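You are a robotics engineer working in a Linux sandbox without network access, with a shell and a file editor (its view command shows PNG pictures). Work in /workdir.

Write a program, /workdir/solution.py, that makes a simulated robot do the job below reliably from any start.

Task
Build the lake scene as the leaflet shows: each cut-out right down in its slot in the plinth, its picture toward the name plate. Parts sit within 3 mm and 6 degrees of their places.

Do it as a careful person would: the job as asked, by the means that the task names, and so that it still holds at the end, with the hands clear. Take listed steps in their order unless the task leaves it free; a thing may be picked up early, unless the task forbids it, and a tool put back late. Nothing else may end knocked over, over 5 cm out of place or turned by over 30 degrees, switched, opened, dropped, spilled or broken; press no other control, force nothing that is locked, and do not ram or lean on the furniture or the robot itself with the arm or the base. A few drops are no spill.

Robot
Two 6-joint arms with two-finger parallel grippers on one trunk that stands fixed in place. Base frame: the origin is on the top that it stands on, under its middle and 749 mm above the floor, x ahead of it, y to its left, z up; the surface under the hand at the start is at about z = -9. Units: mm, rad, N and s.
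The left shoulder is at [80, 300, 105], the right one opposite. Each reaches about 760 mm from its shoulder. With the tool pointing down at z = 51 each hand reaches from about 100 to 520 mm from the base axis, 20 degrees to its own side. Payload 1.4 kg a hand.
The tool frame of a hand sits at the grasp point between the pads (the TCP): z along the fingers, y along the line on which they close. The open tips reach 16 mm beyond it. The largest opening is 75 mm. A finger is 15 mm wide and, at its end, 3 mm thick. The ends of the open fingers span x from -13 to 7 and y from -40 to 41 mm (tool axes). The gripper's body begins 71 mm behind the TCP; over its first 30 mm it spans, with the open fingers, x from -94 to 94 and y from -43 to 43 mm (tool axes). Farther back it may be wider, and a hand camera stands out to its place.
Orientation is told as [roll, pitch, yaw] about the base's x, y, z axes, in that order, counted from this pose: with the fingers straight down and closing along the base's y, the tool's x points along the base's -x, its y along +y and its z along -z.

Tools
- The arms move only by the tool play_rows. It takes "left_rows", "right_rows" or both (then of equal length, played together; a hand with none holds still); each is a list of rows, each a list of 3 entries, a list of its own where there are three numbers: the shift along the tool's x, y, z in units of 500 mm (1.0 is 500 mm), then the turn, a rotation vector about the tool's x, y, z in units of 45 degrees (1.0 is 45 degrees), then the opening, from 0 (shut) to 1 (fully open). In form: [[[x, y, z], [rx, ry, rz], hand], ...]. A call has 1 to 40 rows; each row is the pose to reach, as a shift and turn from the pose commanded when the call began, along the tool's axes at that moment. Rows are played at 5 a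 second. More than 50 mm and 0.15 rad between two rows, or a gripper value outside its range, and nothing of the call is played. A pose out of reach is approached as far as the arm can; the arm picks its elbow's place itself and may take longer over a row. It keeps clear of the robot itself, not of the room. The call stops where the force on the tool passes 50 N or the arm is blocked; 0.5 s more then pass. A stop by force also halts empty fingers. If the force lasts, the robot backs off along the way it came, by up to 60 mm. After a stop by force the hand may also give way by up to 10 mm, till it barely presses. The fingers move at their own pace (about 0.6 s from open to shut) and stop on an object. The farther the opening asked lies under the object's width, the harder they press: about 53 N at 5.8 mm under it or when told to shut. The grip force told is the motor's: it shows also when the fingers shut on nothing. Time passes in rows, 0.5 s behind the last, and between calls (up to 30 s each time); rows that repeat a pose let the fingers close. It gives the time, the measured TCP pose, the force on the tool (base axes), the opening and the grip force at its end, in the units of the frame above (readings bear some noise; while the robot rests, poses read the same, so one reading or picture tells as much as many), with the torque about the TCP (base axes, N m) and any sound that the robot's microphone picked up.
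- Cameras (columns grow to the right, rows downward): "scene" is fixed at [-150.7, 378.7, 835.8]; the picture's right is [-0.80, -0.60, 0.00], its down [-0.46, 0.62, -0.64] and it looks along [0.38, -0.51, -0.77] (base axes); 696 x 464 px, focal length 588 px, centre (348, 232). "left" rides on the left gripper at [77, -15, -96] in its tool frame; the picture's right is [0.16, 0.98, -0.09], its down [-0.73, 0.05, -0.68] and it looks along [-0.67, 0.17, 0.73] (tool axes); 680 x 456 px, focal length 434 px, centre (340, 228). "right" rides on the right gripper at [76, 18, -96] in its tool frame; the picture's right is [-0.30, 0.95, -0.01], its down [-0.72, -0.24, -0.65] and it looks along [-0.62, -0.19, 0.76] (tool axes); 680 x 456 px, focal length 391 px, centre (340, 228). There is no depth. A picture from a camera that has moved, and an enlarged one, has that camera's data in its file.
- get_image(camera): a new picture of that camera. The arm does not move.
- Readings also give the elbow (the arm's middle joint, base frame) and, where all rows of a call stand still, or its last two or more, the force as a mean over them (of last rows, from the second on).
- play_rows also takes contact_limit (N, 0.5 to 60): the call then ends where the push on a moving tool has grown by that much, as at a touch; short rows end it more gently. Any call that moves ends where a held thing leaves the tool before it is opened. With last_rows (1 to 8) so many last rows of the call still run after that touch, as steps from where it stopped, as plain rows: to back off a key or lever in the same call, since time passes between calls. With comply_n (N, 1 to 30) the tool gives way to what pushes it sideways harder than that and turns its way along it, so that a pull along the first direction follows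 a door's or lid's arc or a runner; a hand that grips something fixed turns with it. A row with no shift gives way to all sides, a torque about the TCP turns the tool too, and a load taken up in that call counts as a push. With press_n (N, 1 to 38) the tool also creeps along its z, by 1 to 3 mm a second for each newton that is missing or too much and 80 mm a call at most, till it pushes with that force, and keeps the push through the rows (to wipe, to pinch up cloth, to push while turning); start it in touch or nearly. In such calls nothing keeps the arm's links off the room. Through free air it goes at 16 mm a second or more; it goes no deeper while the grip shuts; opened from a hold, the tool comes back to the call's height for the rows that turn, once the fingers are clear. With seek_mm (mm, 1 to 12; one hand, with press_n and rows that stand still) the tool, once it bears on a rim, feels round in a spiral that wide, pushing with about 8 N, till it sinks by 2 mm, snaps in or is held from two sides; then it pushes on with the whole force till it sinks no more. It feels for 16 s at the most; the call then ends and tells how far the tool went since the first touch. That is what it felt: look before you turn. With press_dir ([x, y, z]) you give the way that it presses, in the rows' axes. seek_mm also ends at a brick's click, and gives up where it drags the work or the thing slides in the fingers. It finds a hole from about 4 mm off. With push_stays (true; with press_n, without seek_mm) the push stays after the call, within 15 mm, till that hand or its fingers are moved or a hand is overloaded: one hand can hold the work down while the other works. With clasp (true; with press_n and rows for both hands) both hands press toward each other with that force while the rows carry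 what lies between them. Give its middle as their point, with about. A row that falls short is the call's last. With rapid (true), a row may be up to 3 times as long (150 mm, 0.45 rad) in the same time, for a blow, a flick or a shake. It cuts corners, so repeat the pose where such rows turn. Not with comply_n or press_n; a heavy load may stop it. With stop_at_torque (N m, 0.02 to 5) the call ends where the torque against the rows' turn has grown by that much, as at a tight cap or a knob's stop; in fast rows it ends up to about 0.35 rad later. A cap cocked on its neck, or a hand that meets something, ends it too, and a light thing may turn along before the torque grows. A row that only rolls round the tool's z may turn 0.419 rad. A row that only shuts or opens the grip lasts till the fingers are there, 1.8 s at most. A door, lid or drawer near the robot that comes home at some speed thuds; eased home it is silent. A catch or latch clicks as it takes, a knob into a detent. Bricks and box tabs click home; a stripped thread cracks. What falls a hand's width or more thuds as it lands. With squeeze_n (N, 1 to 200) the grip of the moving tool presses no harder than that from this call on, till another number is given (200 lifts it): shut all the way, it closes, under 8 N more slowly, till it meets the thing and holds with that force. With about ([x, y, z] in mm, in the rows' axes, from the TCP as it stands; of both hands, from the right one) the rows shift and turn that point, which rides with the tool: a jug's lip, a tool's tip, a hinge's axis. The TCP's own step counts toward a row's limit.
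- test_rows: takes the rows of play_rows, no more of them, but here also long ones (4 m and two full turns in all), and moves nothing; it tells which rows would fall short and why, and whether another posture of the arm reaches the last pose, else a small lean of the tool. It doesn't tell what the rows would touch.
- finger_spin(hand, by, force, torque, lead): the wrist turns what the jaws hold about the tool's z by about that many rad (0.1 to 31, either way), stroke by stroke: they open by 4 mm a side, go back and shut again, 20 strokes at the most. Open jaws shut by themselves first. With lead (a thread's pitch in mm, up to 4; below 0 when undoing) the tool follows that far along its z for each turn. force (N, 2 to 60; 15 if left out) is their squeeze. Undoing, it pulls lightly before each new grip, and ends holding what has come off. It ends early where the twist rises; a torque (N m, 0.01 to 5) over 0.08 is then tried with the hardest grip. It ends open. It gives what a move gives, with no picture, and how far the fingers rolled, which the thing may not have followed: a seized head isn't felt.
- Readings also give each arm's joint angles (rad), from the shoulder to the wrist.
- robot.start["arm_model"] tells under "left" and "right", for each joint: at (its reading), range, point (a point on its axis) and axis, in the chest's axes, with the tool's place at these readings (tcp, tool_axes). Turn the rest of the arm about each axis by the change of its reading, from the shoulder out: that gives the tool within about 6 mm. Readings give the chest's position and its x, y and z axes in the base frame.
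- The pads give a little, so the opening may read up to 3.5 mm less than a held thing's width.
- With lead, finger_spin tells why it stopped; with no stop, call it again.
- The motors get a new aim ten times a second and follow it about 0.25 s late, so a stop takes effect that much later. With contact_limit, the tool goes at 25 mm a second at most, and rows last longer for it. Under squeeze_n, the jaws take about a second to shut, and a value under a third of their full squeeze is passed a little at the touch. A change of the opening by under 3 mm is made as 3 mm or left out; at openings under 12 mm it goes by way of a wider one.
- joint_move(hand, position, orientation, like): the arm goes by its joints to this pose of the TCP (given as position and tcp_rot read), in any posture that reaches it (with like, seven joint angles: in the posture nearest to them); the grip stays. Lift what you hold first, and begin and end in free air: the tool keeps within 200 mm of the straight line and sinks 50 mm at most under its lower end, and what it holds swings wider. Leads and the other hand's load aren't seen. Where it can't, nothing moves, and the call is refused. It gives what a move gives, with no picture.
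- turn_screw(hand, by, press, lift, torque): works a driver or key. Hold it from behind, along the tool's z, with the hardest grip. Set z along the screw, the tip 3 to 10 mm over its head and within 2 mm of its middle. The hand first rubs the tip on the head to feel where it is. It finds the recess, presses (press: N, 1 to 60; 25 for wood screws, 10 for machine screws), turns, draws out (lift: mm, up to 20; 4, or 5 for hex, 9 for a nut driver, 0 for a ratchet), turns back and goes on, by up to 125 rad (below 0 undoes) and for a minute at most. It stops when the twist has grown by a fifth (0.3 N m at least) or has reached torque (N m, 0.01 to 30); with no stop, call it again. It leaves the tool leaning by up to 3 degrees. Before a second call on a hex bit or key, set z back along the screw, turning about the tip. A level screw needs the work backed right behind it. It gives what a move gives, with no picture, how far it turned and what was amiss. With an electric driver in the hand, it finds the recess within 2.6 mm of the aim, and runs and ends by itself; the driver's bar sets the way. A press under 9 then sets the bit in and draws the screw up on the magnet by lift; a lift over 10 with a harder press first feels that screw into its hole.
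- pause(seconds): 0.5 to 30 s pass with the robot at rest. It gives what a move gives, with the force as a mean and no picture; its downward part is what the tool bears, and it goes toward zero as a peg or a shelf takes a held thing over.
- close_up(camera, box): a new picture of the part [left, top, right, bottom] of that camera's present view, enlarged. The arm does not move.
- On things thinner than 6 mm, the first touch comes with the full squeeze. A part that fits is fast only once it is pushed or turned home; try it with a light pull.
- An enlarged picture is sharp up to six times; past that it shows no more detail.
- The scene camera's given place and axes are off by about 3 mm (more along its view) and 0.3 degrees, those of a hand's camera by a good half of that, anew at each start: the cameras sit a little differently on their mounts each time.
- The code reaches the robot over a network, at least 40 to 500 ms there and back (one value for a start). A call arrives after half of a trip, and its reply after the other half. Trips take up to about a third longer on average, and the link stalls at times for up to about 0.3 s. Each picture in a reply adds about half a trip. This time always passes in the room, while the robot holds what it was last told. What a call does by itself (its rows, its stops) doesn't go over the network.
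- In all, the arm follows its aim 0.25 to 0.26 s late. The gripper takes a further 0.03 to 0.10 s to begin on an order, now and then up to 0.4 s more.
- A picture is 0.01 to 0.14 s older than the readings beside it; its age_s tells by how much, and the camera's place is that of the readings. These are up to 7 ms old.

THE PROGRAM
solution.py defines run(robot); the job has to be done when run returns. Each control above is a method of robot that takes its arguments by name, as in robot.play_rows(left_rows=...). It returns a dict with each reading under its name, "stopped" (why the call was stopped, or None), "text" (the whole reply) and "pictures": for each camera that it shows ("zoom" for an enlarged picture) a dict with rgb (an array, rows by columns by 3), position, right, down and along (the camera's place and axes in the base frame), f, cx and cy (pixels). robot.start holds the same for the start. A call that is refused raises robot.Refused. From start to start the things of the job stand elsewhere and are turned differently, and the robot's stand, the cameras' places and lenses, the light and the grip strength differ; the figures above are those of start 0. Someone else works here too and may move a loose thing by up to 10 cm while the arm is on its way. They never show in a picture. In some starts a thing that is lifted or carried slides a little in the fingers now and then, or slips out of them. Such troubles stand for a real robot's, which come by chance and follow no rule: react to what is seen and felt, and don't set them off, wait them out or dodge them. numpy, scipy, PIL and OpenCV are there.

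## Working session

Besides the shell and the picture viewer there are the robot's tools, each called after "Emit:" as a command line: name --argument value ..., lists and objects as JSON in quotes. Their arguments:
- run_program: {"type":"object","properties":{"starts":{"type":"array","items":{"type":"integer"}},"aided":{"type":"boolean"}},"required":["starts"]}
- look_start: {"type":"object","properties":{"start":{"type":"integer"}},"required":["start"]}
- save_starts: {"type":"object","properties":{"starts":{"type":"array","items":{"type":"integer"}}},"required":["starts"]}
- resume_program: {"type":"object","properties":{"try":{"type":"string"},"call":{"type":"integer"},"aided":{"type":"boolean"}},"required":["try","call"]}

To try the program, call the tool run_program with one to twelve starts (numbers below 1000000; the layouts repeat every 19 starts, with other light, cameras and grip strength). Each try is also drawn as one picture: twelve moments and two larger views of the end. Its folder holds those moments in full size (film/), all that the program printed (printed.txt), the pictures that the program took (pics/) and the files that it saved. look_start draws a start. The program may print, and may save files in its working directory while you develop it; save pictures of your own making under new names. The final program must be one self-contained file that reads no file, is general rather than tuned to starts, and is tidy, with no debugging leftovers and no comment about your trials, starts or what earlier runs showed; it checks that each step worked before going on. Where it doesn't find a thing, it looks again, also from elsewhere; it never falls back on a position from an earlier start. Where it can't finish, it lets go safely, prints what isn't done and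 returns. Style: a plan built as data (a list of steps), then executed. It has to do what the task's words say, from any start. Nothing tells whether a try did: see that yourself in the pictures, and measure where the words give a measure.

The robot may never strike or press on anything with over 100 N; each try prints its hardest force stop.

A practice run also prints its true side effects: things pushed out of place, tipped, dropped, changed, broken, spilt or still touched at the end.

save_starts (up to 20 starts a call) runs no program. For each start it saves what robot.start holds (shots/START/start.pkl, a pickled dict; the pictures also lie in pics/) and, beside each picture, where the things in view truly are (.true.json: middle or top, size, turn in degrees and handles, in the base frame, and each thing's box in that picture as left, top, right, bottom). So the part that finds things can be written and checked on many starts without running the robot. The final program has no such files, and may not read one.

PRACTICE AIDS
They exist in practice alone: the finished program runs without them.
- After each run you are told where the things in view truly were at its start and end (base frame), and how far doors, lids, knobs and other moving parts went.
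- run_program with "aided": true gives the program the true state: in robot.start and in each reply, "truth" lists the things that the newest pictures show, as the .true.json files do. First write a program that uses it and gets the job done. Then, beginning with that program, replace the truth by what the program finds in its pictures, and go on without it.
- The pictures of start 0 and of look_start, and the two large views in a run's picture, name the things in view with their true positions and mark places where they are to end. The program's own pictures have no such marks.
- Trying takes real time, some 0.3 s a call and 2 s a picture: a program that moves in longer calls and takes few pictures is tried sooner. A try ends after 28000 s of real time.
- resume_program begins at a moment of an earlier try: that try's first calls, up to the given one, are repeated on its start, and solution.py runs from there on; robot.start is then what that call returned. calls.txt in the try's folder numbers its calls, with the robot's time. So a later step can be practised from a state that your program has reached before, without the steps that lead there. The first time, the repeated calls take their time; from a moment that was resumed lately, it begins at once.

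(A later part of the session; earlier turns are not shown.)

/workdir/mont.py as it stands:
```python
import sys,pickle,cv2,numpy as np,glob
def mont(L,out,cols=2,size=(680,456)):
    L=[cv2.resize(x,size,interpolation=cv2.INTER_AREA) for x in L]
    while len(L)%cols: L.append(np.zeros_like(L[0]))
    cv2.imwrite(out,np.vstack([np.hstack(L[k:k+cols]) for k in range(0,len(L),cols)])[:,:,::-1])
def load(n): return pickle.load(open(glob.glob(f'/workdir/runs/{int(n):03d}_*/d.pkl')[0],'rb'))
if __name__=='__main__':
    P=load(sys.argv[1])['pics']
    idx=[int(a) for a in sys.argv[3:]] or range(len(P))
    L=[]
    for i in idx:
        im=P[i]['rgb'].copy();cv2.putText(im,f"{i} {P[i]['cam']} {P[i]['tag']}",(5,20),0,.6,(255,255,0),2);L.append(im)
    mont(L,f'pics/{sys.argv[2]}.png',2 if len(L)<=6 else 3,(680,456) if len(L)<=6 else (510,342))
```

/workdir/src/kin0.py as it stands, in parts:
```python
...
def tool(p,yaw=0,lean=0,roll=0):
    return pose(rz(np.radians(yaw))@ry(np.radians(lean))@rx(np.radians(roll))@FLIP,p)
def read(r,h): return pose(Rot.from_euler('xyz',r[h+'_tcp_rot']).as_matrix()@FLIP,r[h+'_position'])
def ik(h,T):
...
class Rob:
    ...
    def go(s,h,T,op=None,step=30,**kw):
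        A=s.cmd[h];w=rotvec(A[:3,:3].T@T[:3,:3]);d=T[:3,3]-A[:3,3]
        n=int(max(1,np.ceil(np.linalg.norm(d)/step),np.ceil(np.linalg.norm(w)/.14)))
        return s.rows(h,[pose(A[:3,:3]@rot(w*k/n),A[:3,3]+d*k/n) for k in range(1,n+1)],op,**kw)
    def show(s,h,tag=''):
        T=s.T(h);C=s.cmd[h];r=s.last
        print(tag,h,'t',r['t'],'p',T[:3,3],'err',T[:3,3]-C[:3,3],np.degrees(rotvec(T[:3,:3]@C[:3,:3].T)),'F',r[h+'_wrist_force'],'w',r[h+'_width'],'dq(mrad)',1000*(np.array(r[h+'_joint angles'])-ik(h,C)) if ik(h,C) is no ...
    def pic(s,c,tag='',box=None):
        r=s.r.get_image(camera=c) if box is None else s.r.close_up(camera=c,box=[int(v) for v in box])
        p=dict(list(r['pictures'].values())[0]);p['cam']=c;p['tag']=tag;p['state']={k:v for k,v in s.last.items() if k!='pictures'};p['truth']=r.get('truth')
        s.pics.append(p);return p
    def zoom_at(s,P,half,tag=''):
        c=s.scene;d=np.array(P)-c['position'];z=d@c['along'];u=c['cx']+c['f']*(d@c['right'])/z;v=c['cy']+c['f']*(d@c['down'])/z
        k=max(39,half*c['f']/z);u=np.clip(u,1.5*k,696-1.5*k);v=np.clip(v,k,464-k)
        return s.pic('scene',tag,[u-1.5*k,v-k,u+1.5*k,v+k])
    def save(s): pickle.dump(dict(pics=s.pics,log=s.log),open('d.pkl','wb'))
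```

```bash
cd /workdir; cat runs/005*/printed.txt | cut -c1-200; python3 -c "
from mont import *
print([(i,p['tag']) for i,p in enumerate(load(5)['pics'])])"
```

```text
maple left t 14.0 p [359.9  96.5 147.1] err [ 0.9  0.5 -0.9] [0.12 0.1  0.18] F [-5.2, 3.7, -3.3] w 30.6 dq(mrad) [-2.66  2.43  0.   -1.14 -0.88  0.2  -0.6 ]
closed left t 17.1 p [356.9  97.1 106.5] err [-2.1  1.1 -0.5] [ 0.21  0.96 -0.91] F [1.1, -0.9, 0.2] w 1.5 dq(mrad) [ -2.66   3.85   0.    -1.58  14.14  -8.8  -17.6 ]
lift left t 18.5 p [359.3  95.8 128.8] err [ 0.3 -0.2 -0.2] [-0.2   0.31 -0.17] F [-2.1, 1.5, -1.5] w 1.3 dq(mrad) [-2.66  3.13  0.   -3.89  2.17 -4.8  -5.6 ]
[{'name': 'maple cut-out', 'centre': [156.0, 138.0, -5.0], 'size': [57.0, 2.0, 106.0], 'yaw': -101.0, 'tilt': 90, 'foot_top_z': [-6.0, -4.0]}]
pine left t 29.3 p [364.6 192.4 139.2] err [-1.4 -0.6  0.2] [0.24 0.09 0.  ] F [-3.0, 1.2, -1.1] w 30.4 dq(mrad) [ 4.74 -0.27  0.    1.75  2.93  3.2   4.8 ]
closed left t 32.4 p [363.4 193.7  91.4] err [-2.6  0.7 -0.6] [ 0.16  0.5  -0.4 ] F [1.8, -1.8, 5.0] w 1.3 dq(mrad) [ 0.74 -1.67  0.    6.46  5.62 -1.8  -6.2 ]
lift left t 33.8 p [358.6 193.2 109.2] err [-7.4  0.2 -4.8] [ 0.2   2.17 -0.28] F [-2.4, 2.1, -10.2] w 0.9 dq(mrad) [  2.74   6.13   0.    11.57  17.71 -13.8   -2.2 ]
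[{'name': 'pine cut-out', 'centre': [114.0, 44.0, -5.0], 'size': [40.0, 2.0, 97.0], 'yaw': 97.0, 'tilt': 90, 'foot_top_z': [-6.0, -4.0]}]
swan left t 45.1 p [271.7 201.1  95. ] err [0.7 2.1 0. ] [ 0.01  0.11 -0.23] F [2.5, -1.2, 1.5] w 30.0 dq(mrad) [ -8.48  -0.45   0.     0.95   1.91   0.2  -13.41]
closed left t 48.8 p [273.  198.   40.4] err [ 2.  -1.   0.4] [-0.16 -0.68  1.72] F [4.2, -1.3, 4.1] w 1.9 dq(mrad) [ 0.52  0.8   0.   -2.75 -9.64  5.2  29.59]
lift left t 50.2 p [264.6 198.5  59.2] err [-6.4 -0.5 -2.8] [-0.07  1.5   2.29] F [0.7, 1.1, -11.9] w 1.3 dq(mrad) [  0.52   7.01   0.     4.52   7.88 -17.8   40.59]
reanchor [237.4  27.4 163.1] [230.   0. 165.]
reanchor [215.8   2.1 149.8] [230.   0. 165.]
[{'name': 'swan cut-out', 'centre': [215.0, 195.0, 35.0], 'size': [50.0, 2.0, 53.0], 'yaw': -91.0, 'tilt': 1, 'foot_top_z': [8.0, 62.0]}]
tent left t 64.0 p [262.3 105.2  84. ] err [ 0.3 -2.8 -1. ] [-0.1   0.12 -0.4 ] F [-0.8, 0.8, 1.0] w 30.4 dq(mrad) [ 3.8   8.25  0.   -5.41 -2.43 -1.8  -3.14]
closed left t 66.9 p [263.1 105.6  46.5] err [ 1.1 -2.4  0.5] [-0.22  0.13 -0.11] F [0.8, -1.6, 0.8] w 0.0 dq(mrad) [  0.8    6.2    0.   -10.36   3.57  -3.8   -1.14]
lift left t 68.3 p [263.2 107.3  68.7] err [ 1.2 -0.7  0.7] [-0.1   0.12 -0.11] F [0.1, -0.6, -1.2] w 0.0 dq(mrad) [-3.2   4.72  0.   -9.52  5.21 -3.8  -6.14]
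reanchor [135.7 190.3  94. ] [100. 190.  56.]
[{'name': 'tent cut-out', 'centre': [215.0, 105.0, 31.0], 'size': [52.0, 2.0, 43.0], 'yaw': 90.0, 'tilt': 0, 'foot_top_z': [9.0, 52.0]}]
mountain left t 79.7 p [410.4 142.  139.3] err [0.4 2.  0.3] [0.3  0.09 0.29] F [-6.3, 4.0, -3.1] w 29.8 dq(mrad) [-3.39  2.39  0.   -3.87  4.89  3.2  -0.33]
closed left t 83.0 p [408.6 141.7  88.8] err [-1.4  1.7  0.8] [ 0.1  -0.18  0.29] F [3.3, -2.2, 0.7] w 0.0 dq(mrad) [-1.39 -9.92  0.   12.46 -4.13  3.2   3.67]
lift left t 84.4 p [410.2 141.6 109.7] err [ 0.2  1.6 -0.3] [ 0.09 -0.3   0.29] F [-2.1, 1.2, -2.1] w 0.0 dq(mrad) [ -3.39  -6.6    0.    13.24 -10.23   3.2    1.67]
reanchor [375.5 440.9 159.9] [290. 440.  98.]
[{'name': 'mountain cut-out', 'centre': [358.0, 148.0, 56.0], 'size': [176.0, 2.0, 97.0], 'yaw': -90.0, 'tilt': 0, 'foot_top_z': [8.0, 105.0]}]
lake left t 97.6 p [314.3 149.9  77.2] err [ 0.3  0.9 -1.8] [ 0.1  -0.12  0.29] F [1.4, -0.5, 0.8] w 30.2 dq(mrad) [-1.95 -1.33  0.    8.69 -9.95  2.2   3.11]
closed left t 100.4 p [315.6 149.6  40.3] err [ 1.6  0.6 -3.7] [0.12 0.1  0.58] F [1.5, -1.4, 0.3] w 0.0 dq(mrad) [ -5.95  10.1    0.     3.13 -10.82   2.2    5.11]
lift left t 101.9 p [317.1 148.6  61.2] err [ 3.1 -0.4 -4.8] [-0.01 -0.11  0.46] F [-0.5, -0.4, -0.9] w 0.0 dq(mrad) [ -5.95  14.64   0.     2.13 -18.36   2.2    3.11]
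reanchor [292.6 443.3 162.2] [290. 470. 165.]
[{'name': 'lake cut-out', 'centre': [110.0, -56.0, -4.0], 'size': [176.0, 2.0, 36.0], 'yaw': 92.0, 'tilt': 90, 'foot_top_z': [-6.0, -2.0]}]
boat right t 119.2 p [ 226.2 -268.9  114.6] err [-1.8  0.1 -0.4] [ 0.3   0.09 -0.49] F [0.0, -0.7, 1.9] w 30.0 dq(mrad) [-1.19 -5.87  0.    5.27  0.01 -4.8   6.34]
STOP stopped in row 6 (right hand): the force on the tool passed its limit at 68 N (the readings are from after the stop); the commanded pose is now the measured one
reanchor [ 220.8 -272.3   96.6] [ 228. -269.   64.]
STOP stopped in row 2 (right hand): the force on the tool passed its limit at 88 N (the readings are from after the stop); the commanded pose is now the measured one
reanchor [ 218.6 -273.8   97.2] [ 228. -269.   64.]
closed right t 123.5 p [ 218.6 -273.8   97.2] err [0. 0. 0.] [0. 0. 0.] F [-1.5, 0.0, 5.3] w 0.2 dq(mrad) [-0.68 -1.2   0.   -0.8  -0.49 -0.38 -1.05]
reanchor [ 221.  -273.3   92.6] [ 228. -269.   86.]
lift right t 124.7 p [ 221.  -273.3   92.6] err [0. 0. 0.] [0. 0. 0.] F [-3.2, 3.1, 26.0] w 0.4 dq(mrad) [-0.64 -1.53  0.    0.73  1.14 -0.09 -2.11]
reanchor [ 235.9 -263.9  159.6] [ 228. -269.  165.]
[{'name': 'boat cut-out', 'centre': [210.0, -272.0, 45.0], 'size': [50.0, 2.0, 73.0], 'yaw': 90.0, 'tilt': 2, 'foot_top_z': [8.0, 82.0]}]
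reed right t 137.1 p [ 263.8 -370.9   94.6] err [-2.2 -2.9 -0.4] [-0.1   0.12  0.2 ] F [2.0, 0.1, -0.2] w 30.2 dq(mrad) [-12.8   -6.1    0.     6.59   0.92   2.2  -18.28]
closed right t 140.2 p [ 259.6 -369.3   45.8] err [-6.4 -1.3 -0.2] [ 0.22  1.19 -0.03] F [0.7, -0.4, 1.3] w 1.5 dq(mrad) [-9.8  -2.61  0.    4.77 19.24 -1.8  -9.28]
lift right t 141.6 p [ 265.4 -369.4   66.9] err [-0.6 -1.4 -1.1] [ 0.13  0.16 -0.03] F [-0.7, -0.2, -1.3] w 1.5 dq(mrad) [-9.8   4.01  0.    2.84 -1.44 -1.8  -9.28]
reanchor [ 151.3 -192.    88.7] [ 120. -190.   56.]
[{'name': 'reed cut-out', 'centre': [130.0, -238.0, -5.0], 'size': [46.0, 2.0, 53.0], 'yaw': 177.0, 'tilt': 90, 'foot_top_z': [-6.0, -4.0]}]
hill right t 153.5 p [ 315.8 -323.3  109.3] err [-3.2 -0.3  4.3] [-0.29  0.03 -0.49] F [0.3, 0.6, 2.1] w 30.6 dq(mrad) [  2.53 -11.52   0.    -3.93  15.85   5.2   11.06]
reanchor [ 310.7 -323.2   69.1] [ 319. -323.   64.]
closed right t 156.6 p [ 310.7 -323.2   69.1] err [0. 0. 0.] [0. 0. 0.] F [0.6, 0.3, 1.2] w 1.3 dq(mrad) [-1.3  -0.51  0.   -0.63  0.2  -1.87 -1.35]
lift right t 158.0 p [ 322.4 -322.2   85.1] err [ 3.4  0.8 -0.9] [ 0.17 -0.65  0.08] F [-2.4, 0.8, -1.3] w 1.3 dq(mrad) [  0.53   2.91   0.     0.42 -13.92  -1.8   -0.94]
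reanchor [ 298.8 -501.   166.2] [ 290. -560.  165.]
[{'name': 'hill cut-out', 'centre': [205.0, -550.0, -5.0], 'size': [176.0, 2.0, 63.0], 'yaw': -118.0, 'tilt': 90, 'foot_top_z': [-6.0, -4.0]}]
sky right t 172.2 p [ 369.4 -321.8  156.9] err [ 1.4  5.2 -3.1] [ 0.09 -0.29  0.89] F [-3.2, -1.1, -1.7] w 29.6 dq(mrad) [ 15.76  -2.32   0.    13.61 -16.88  -1.8   -1.71]
closed right t 174.9 p [ 362.3 -322.8  128.9] err [-5.7  4.2 -1.1] [0.11 1.43 0.94] F [0.1, -0.4, 1.0] w 1.1 dq(mrad) [13.76 -2.26  0.    7.72 18.95 -3.8  -3.71]
lift right t 176.3 p [ 367.2 -321.9  149.2] err [-0.8  5.1 -2.8] [ 0.23 -0.02  1.12] F [-2.7, -0.3, -2.0] w 0.9 dq(mrad) [ 15.76  -5.49   0.    16.19 -10.29  -3.8   -3.71]
reanchor [ 398.4 -487.   160.4] [ 430. -560.  165.]
reanchor [ 396.9 -488.4  159. ] [ 330. -560.  140.]
reanchor [ 398.9 -497.2  157.5] [ 430. -560.  165.]
[{'name': 'sky cut-out', 'centre': [470.0, -474.0, -5.0], 'size': [176.0, 2.0, 129.0], 'yaw': -90.0, 'tilt': 90, 'foot_top_z': [-6.0, -4.0]}]
[(0, 'all'), (1, 'z'), (2, 'z'), (3, 'z'), (4, 'pl'), (5, 'pl'), (6, 'pl'), (7, 'pl'), (8, 'maple above'), (9, 'maple at'), (10, 'maple closed'), (11, 'maple lifted'), (12, 'maple'), (13, 'maple air'), (14, 'maple'), (15, ''), (16, 'maple flat'), (17, 'pine above'), (18, 'pine at'), (19, 'pine closed'), (20, 'pine lifted'), (21, 'pine'), (22, 'pine air'), (23, 'pine'), (24, ''), (25, 'pine flat'), (26, 'swan above'), (27, 'swan at'), (28, 'swan closed'), (29, 'swan lifted'), (30, 'swan'), (31, 'swan air'), (32, 'swan'), (33, ''), (34, 'swan flat'), (35, 'tent above'), (36, 'tent at'), (37, 'tent closed'), (38, 'tent lifted'), (39, 'tent'), (40, 'tent air'), (41, 'tent'), (42, ''), (43, 'tent flat'), (44, 'mountain above'), (45, 'mountain at'), (46, 'mountain closed'), (47, 'mountain lifted'),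 (48, 'mountain'), (49, 'mountain air'), (50, 'mountain'), (51, ''), (52, 'mountain flat'), (53, 'lake above'), (54, 'lake at'), (55, 'lake closed'), (56, 'lake lifted'), (57, 'lake'), (58, 'lake air'), (59, 'lake'), (60, ''), (61, 'lake flat'), (62, 'boat above'), (63, 'boat at'), (64, 'boat closed'), (65, 'boat lifted'), (66, 'boat'), (67, 'boat air'), (68, 'boat'), (69, ''), (70, 'boat flat'), (71, 'reed above'), (72, 'reed at'), (73, 'reed closed'), (74, 'reed lifted'), (75, 'reed'), (76, 'reed air'), (77, 'reed'), (78, ''), (79, 'reed flat'), (80, 'hill above'), (81, 'hill at'), (82, 'hill closed'), (83, 'hill lifted'), (84, 'hill'), (85, 'hill air'), (86, 'hill'), (87, ''), (88, 'hill flat'), (89, 'sky above'), (90, 'sky at'), (91, 'sky closed'), (92, 'sky lifted'), (93, 'sky'), (94, 'sky air'), (95, 'sky'), (96, ''), (97, 'sky flat'), (98, 'empty'), (99, 'empty')]
```

```bash
cd /workdir; python3 mont.py 5 a 8 9 10 11 12 14 19 20 21 28 29 30; python3 mont.py 5 b 62 63 66 73 74 75 82 83 84 91 92 93
```

```text
(no output)
```

View /workdir/pics/a.png

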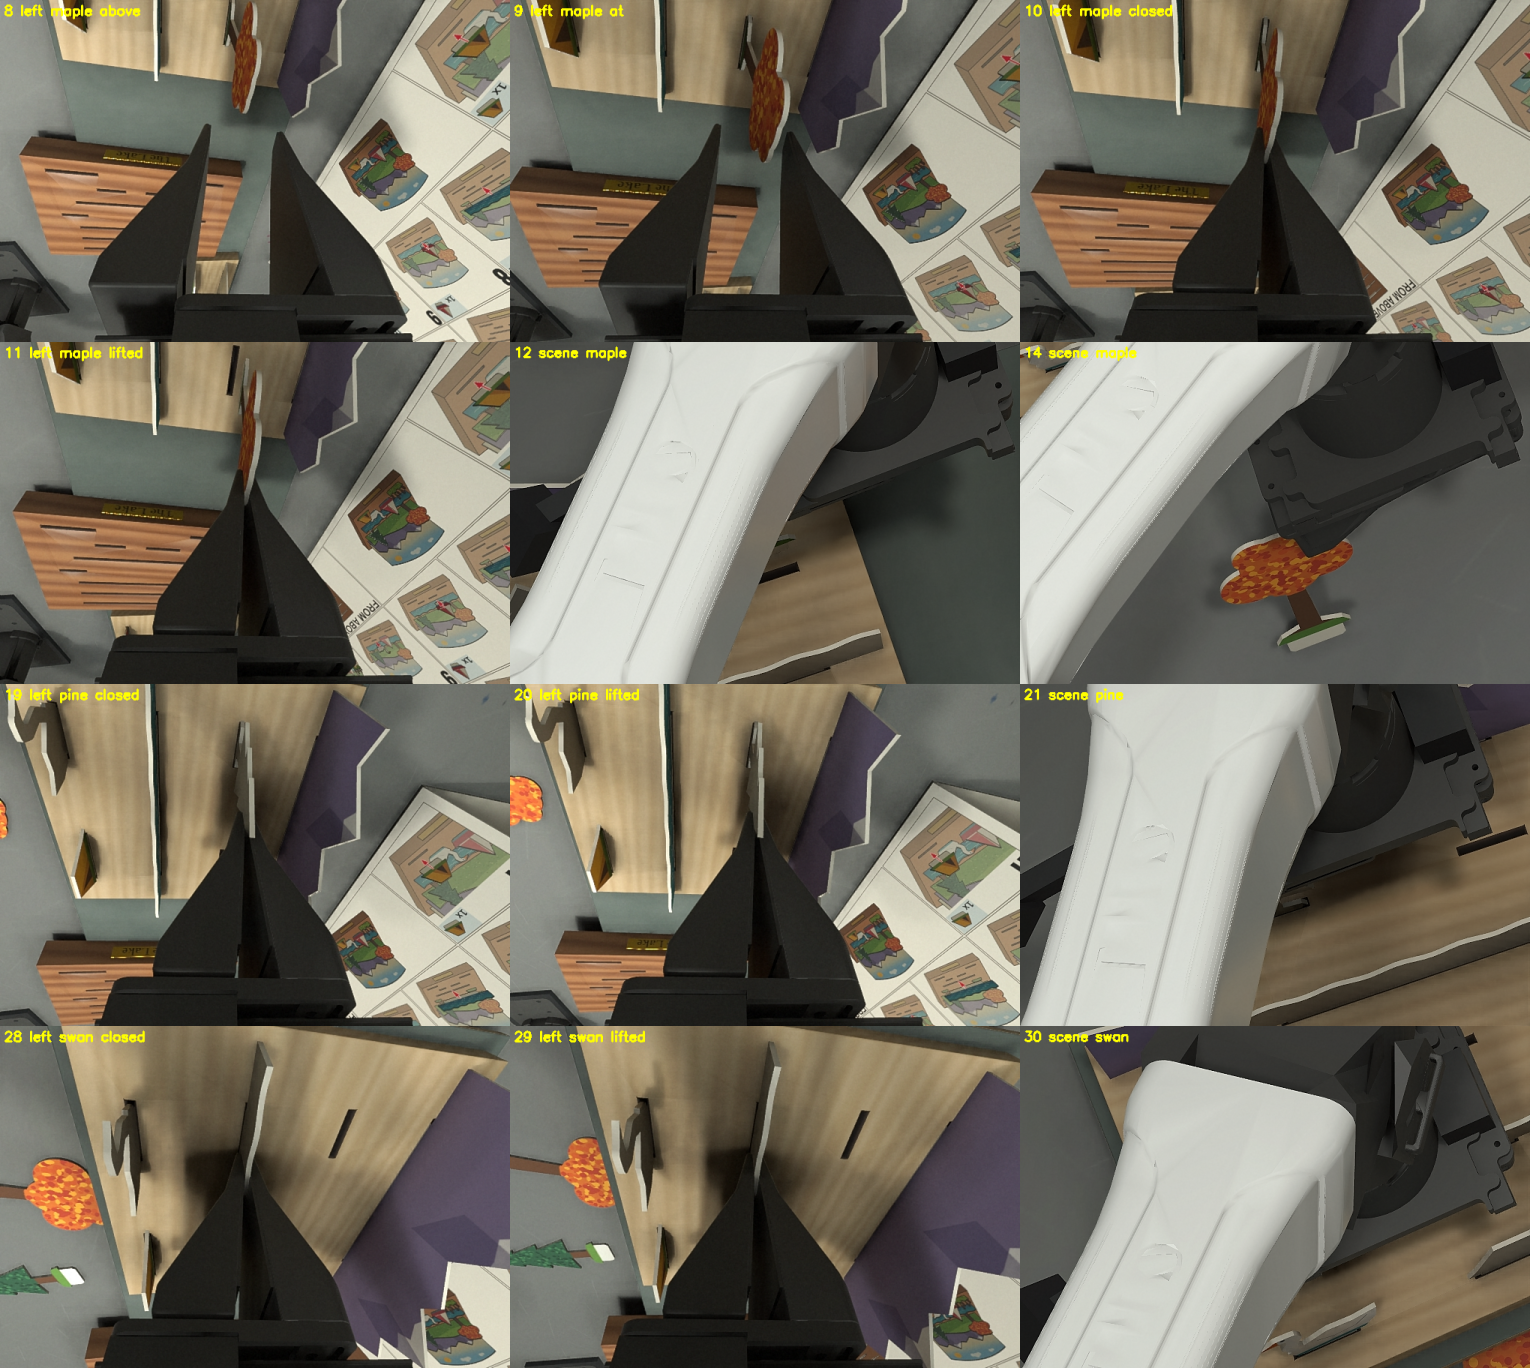

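View /workdir/pics/b.png

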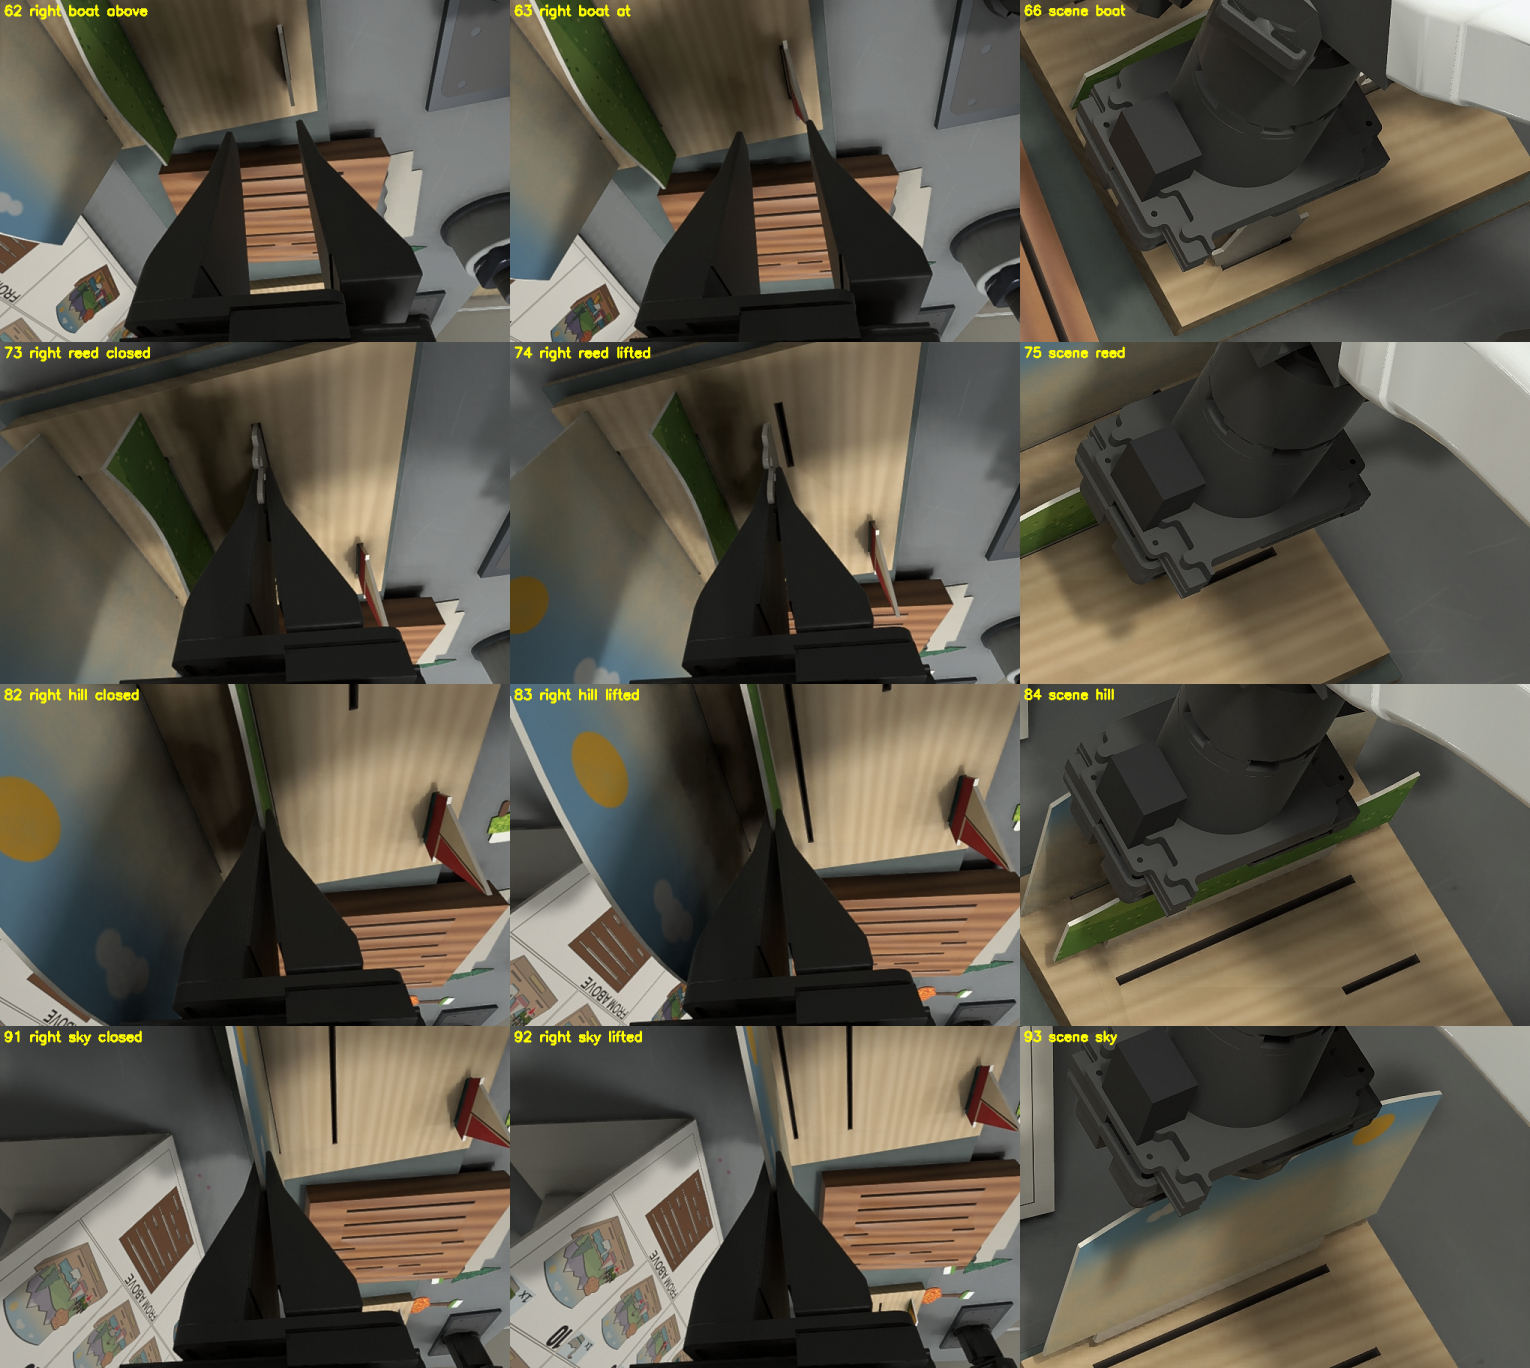

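```bash
cd /workdir; python3 mont.py 5 a 16 25 61 79 88 97 1 2 3 98 99 0
cat > rect.py <<'E'
from mont import *
def camR(p): return np.array([p['right'],p['down'],p['along']]).T
def proj(p,X):
    c=(np.asarray(X)-p['position'])@camR(p); return np.stack([p['cx']+p['f']*c[...,0]/c[...,2],p['cy']+p['f']*c[...,1]/c[...,2]],-1)-.5
def rect(p,o,ex,ey,w,h,k):
    u,v=np.meshgrid((np.arange(int(w*k))+.5)/k-w/2,(np.arange(int(h*k))+.5)/k-h/2)
    q=proj(p,np.array(o)+u[...,None]*np.array(ex)-v[...,None]*np.array(ey)).astype(np.float32)
    return cv2.remap(p['rgb'],q[...,0],q[...,1],cv2.INTER_CUBIC)
def grid(im,w,h,k,st=10):
    im=im.copy();o=im.copy()
    for x in range(-int(w/2/st)*st,int(w/2)+1,st):
        cv2.line(o,(int((x+w/2)*k),0),(int((x+w/2)*k),im.shape[0]),(0,255,255),1);cv2.putText(im,str(x),(int((x+w/2)*k),12),0,.4,(255,255,0),1);cv2.putText(o,str(x),(int((x+w/2)*k),12),0,.4,(255,255,0),1)
    for y in range(-int(h/2/st)*st,int(h/2)+1,st):
        cv2.line(o,(0,int((h/2-y)*k)),(im.shape[1],int((h/2-y)*k)),(0,255,255),1);cv2.putText(im,str(y),(0,int((h/2-y)*k)),0,.4,(255,255,0),1);cv2.putText(o,str(y),(0,int((h/2-y)*k)),0,.4,(255,255,0),1)
    return cv2.addWeighted(im,.75,o,.25,0)
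E
python3 - <<'E'
import sys;sys.path.insert(0,'/workdir')
from rect import *
P=load(5)['pics'];s=1.0445
a=np.radians(171);ex=np.array([np.cos(a),np.sin(a),0])*s;ey=np.array([-np.sin(a),np.cos(a),0])*s
cv2.imwrite('/workdir/pics/b.png',grid(rect(P[1],[271,-109,30],ex,ey,210,170,6),210,170,6)[:,:,::-1])
E
```

```text
(no output)
```

View /workdir/pics/a.png

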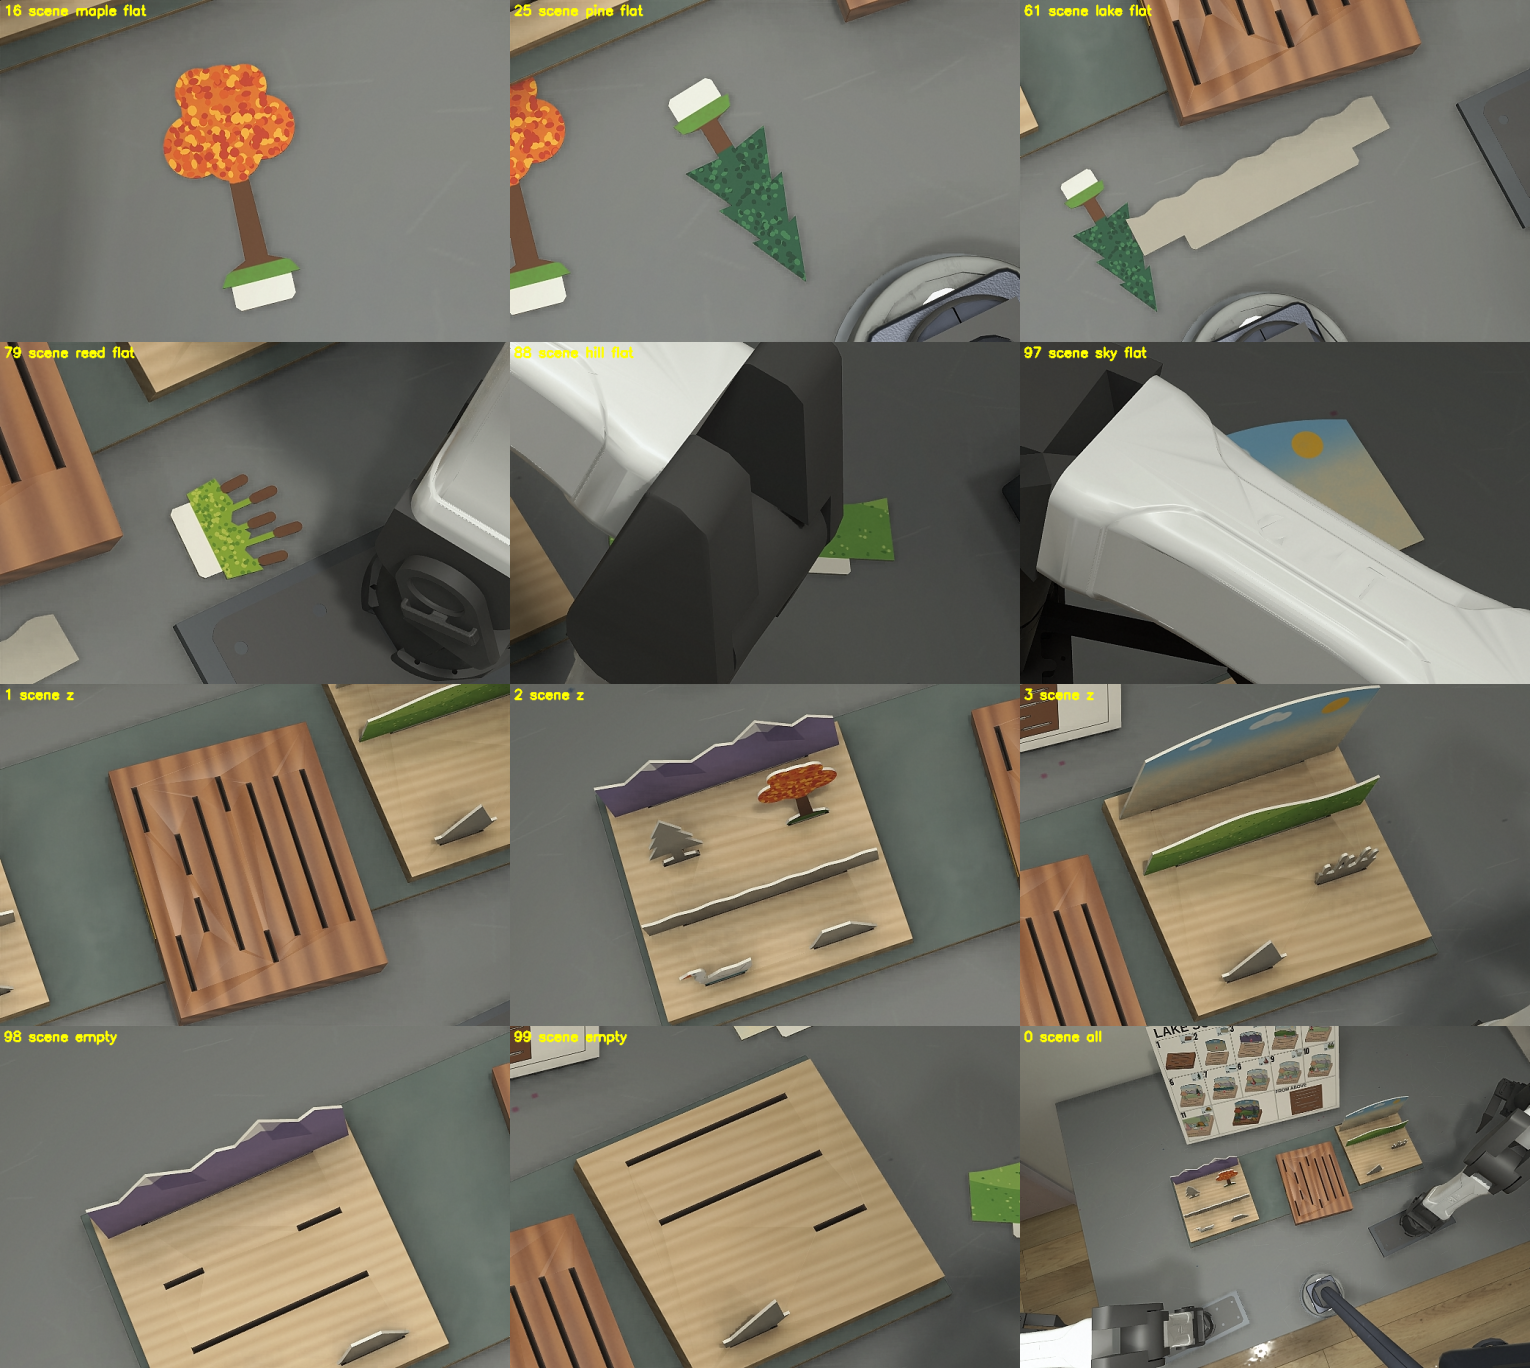

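View /workdir/pics/b.png

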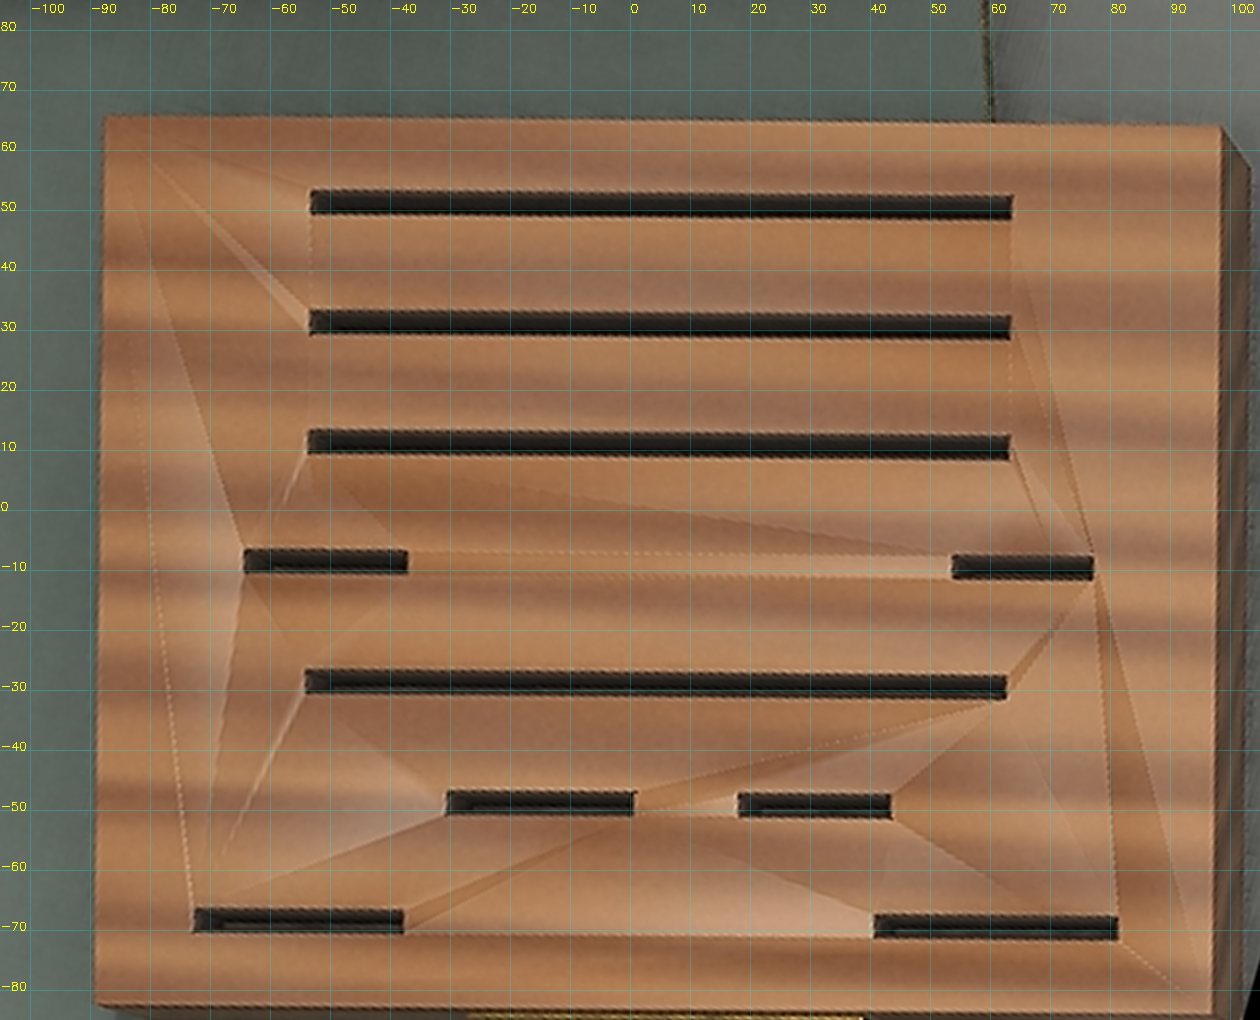

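```bash
cd /workdir; cat > src/e3.py <<'E'
def run(robot):
    R=Rob(robot);R.scene=robot.start['pictures']['scene']
    tr={x['name'].split()[0]:x for x in robot.start['truth']}
    def park(h):
        sg=1 if h=='left' else -1
        R.go(h,tool([280,300*sg,170]));R.go(h,tool([300,300*sg,300],0,-45));R.go(h,tool([110,540*sg,330],80*sg,-55));R.show(h,'park')
    def unpark(h):
        sg=1 if h=='left' else -1
        R.go(h,tool([300,300*sg,300],0,-45));R.go(h,tool([280,300*sg,170]))
    park('left');park('right')
    t=R.pic('scene','all')['truth']
    for x in t:
        if 'cut' in x['name']: R.zoom_at(x['centre'],max(x['size'])*.55,x['name'].split()[0])
    pc=np.array(tr['slotted']['centre'])
    for h in('left','right'):
        sg=1 if h=='left' else -1
        unpark(h)
        if h=='right':
            P=np.array([330,-80,200.]);d=P-R.scene['position'];d/=np.linalg.norm(d)
            az=np.degrees(np.arctan2(d[1],d[0]));el=np.degrees(np.arcsin(-d[2]))
            R.go(h,tool([300,-200,170]))
            for T in (tool(P,az,-el),tool(P,az+90,0,-el),tool(P,az,-el),tool(P,az-90,0,el)):
                R.go(h,T,op=10);R.show(h);R.zoom_at(P-70*T[:3,2],130,'grip');R.zoom_at(P-20*T[:3,2],55,'grip')
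            R.go(h,tool([300,-200,170]),op=75)
        for (x,y,z,yaw) in [(-60,200,170,0),(0,220,165,-90),(0,100,165,-90),(0,20,120,-90),(0,0,120,-140),(-20,10,80,-60),(-50,0,165,0),(0,0,100,40),(50,0,130,0),(-60,120,170,0),(0,220,165,70)]:
            R.go(h,tool([pc[0]+x,pc[1]+sg*y,z],sg*yaw),op=30);R.show(h);R.pic(h,'cal')
        R.go(h,tool([280,300*sg,170]))
        for op in (75,40,10,0):
            R.go(h,R.cmd[h],op=op);R.pic(h,'fing')
        park(h)
    R.save()
E
cat src/kin0.py src/e3.py > solution.py
```

```text
(no output)
```

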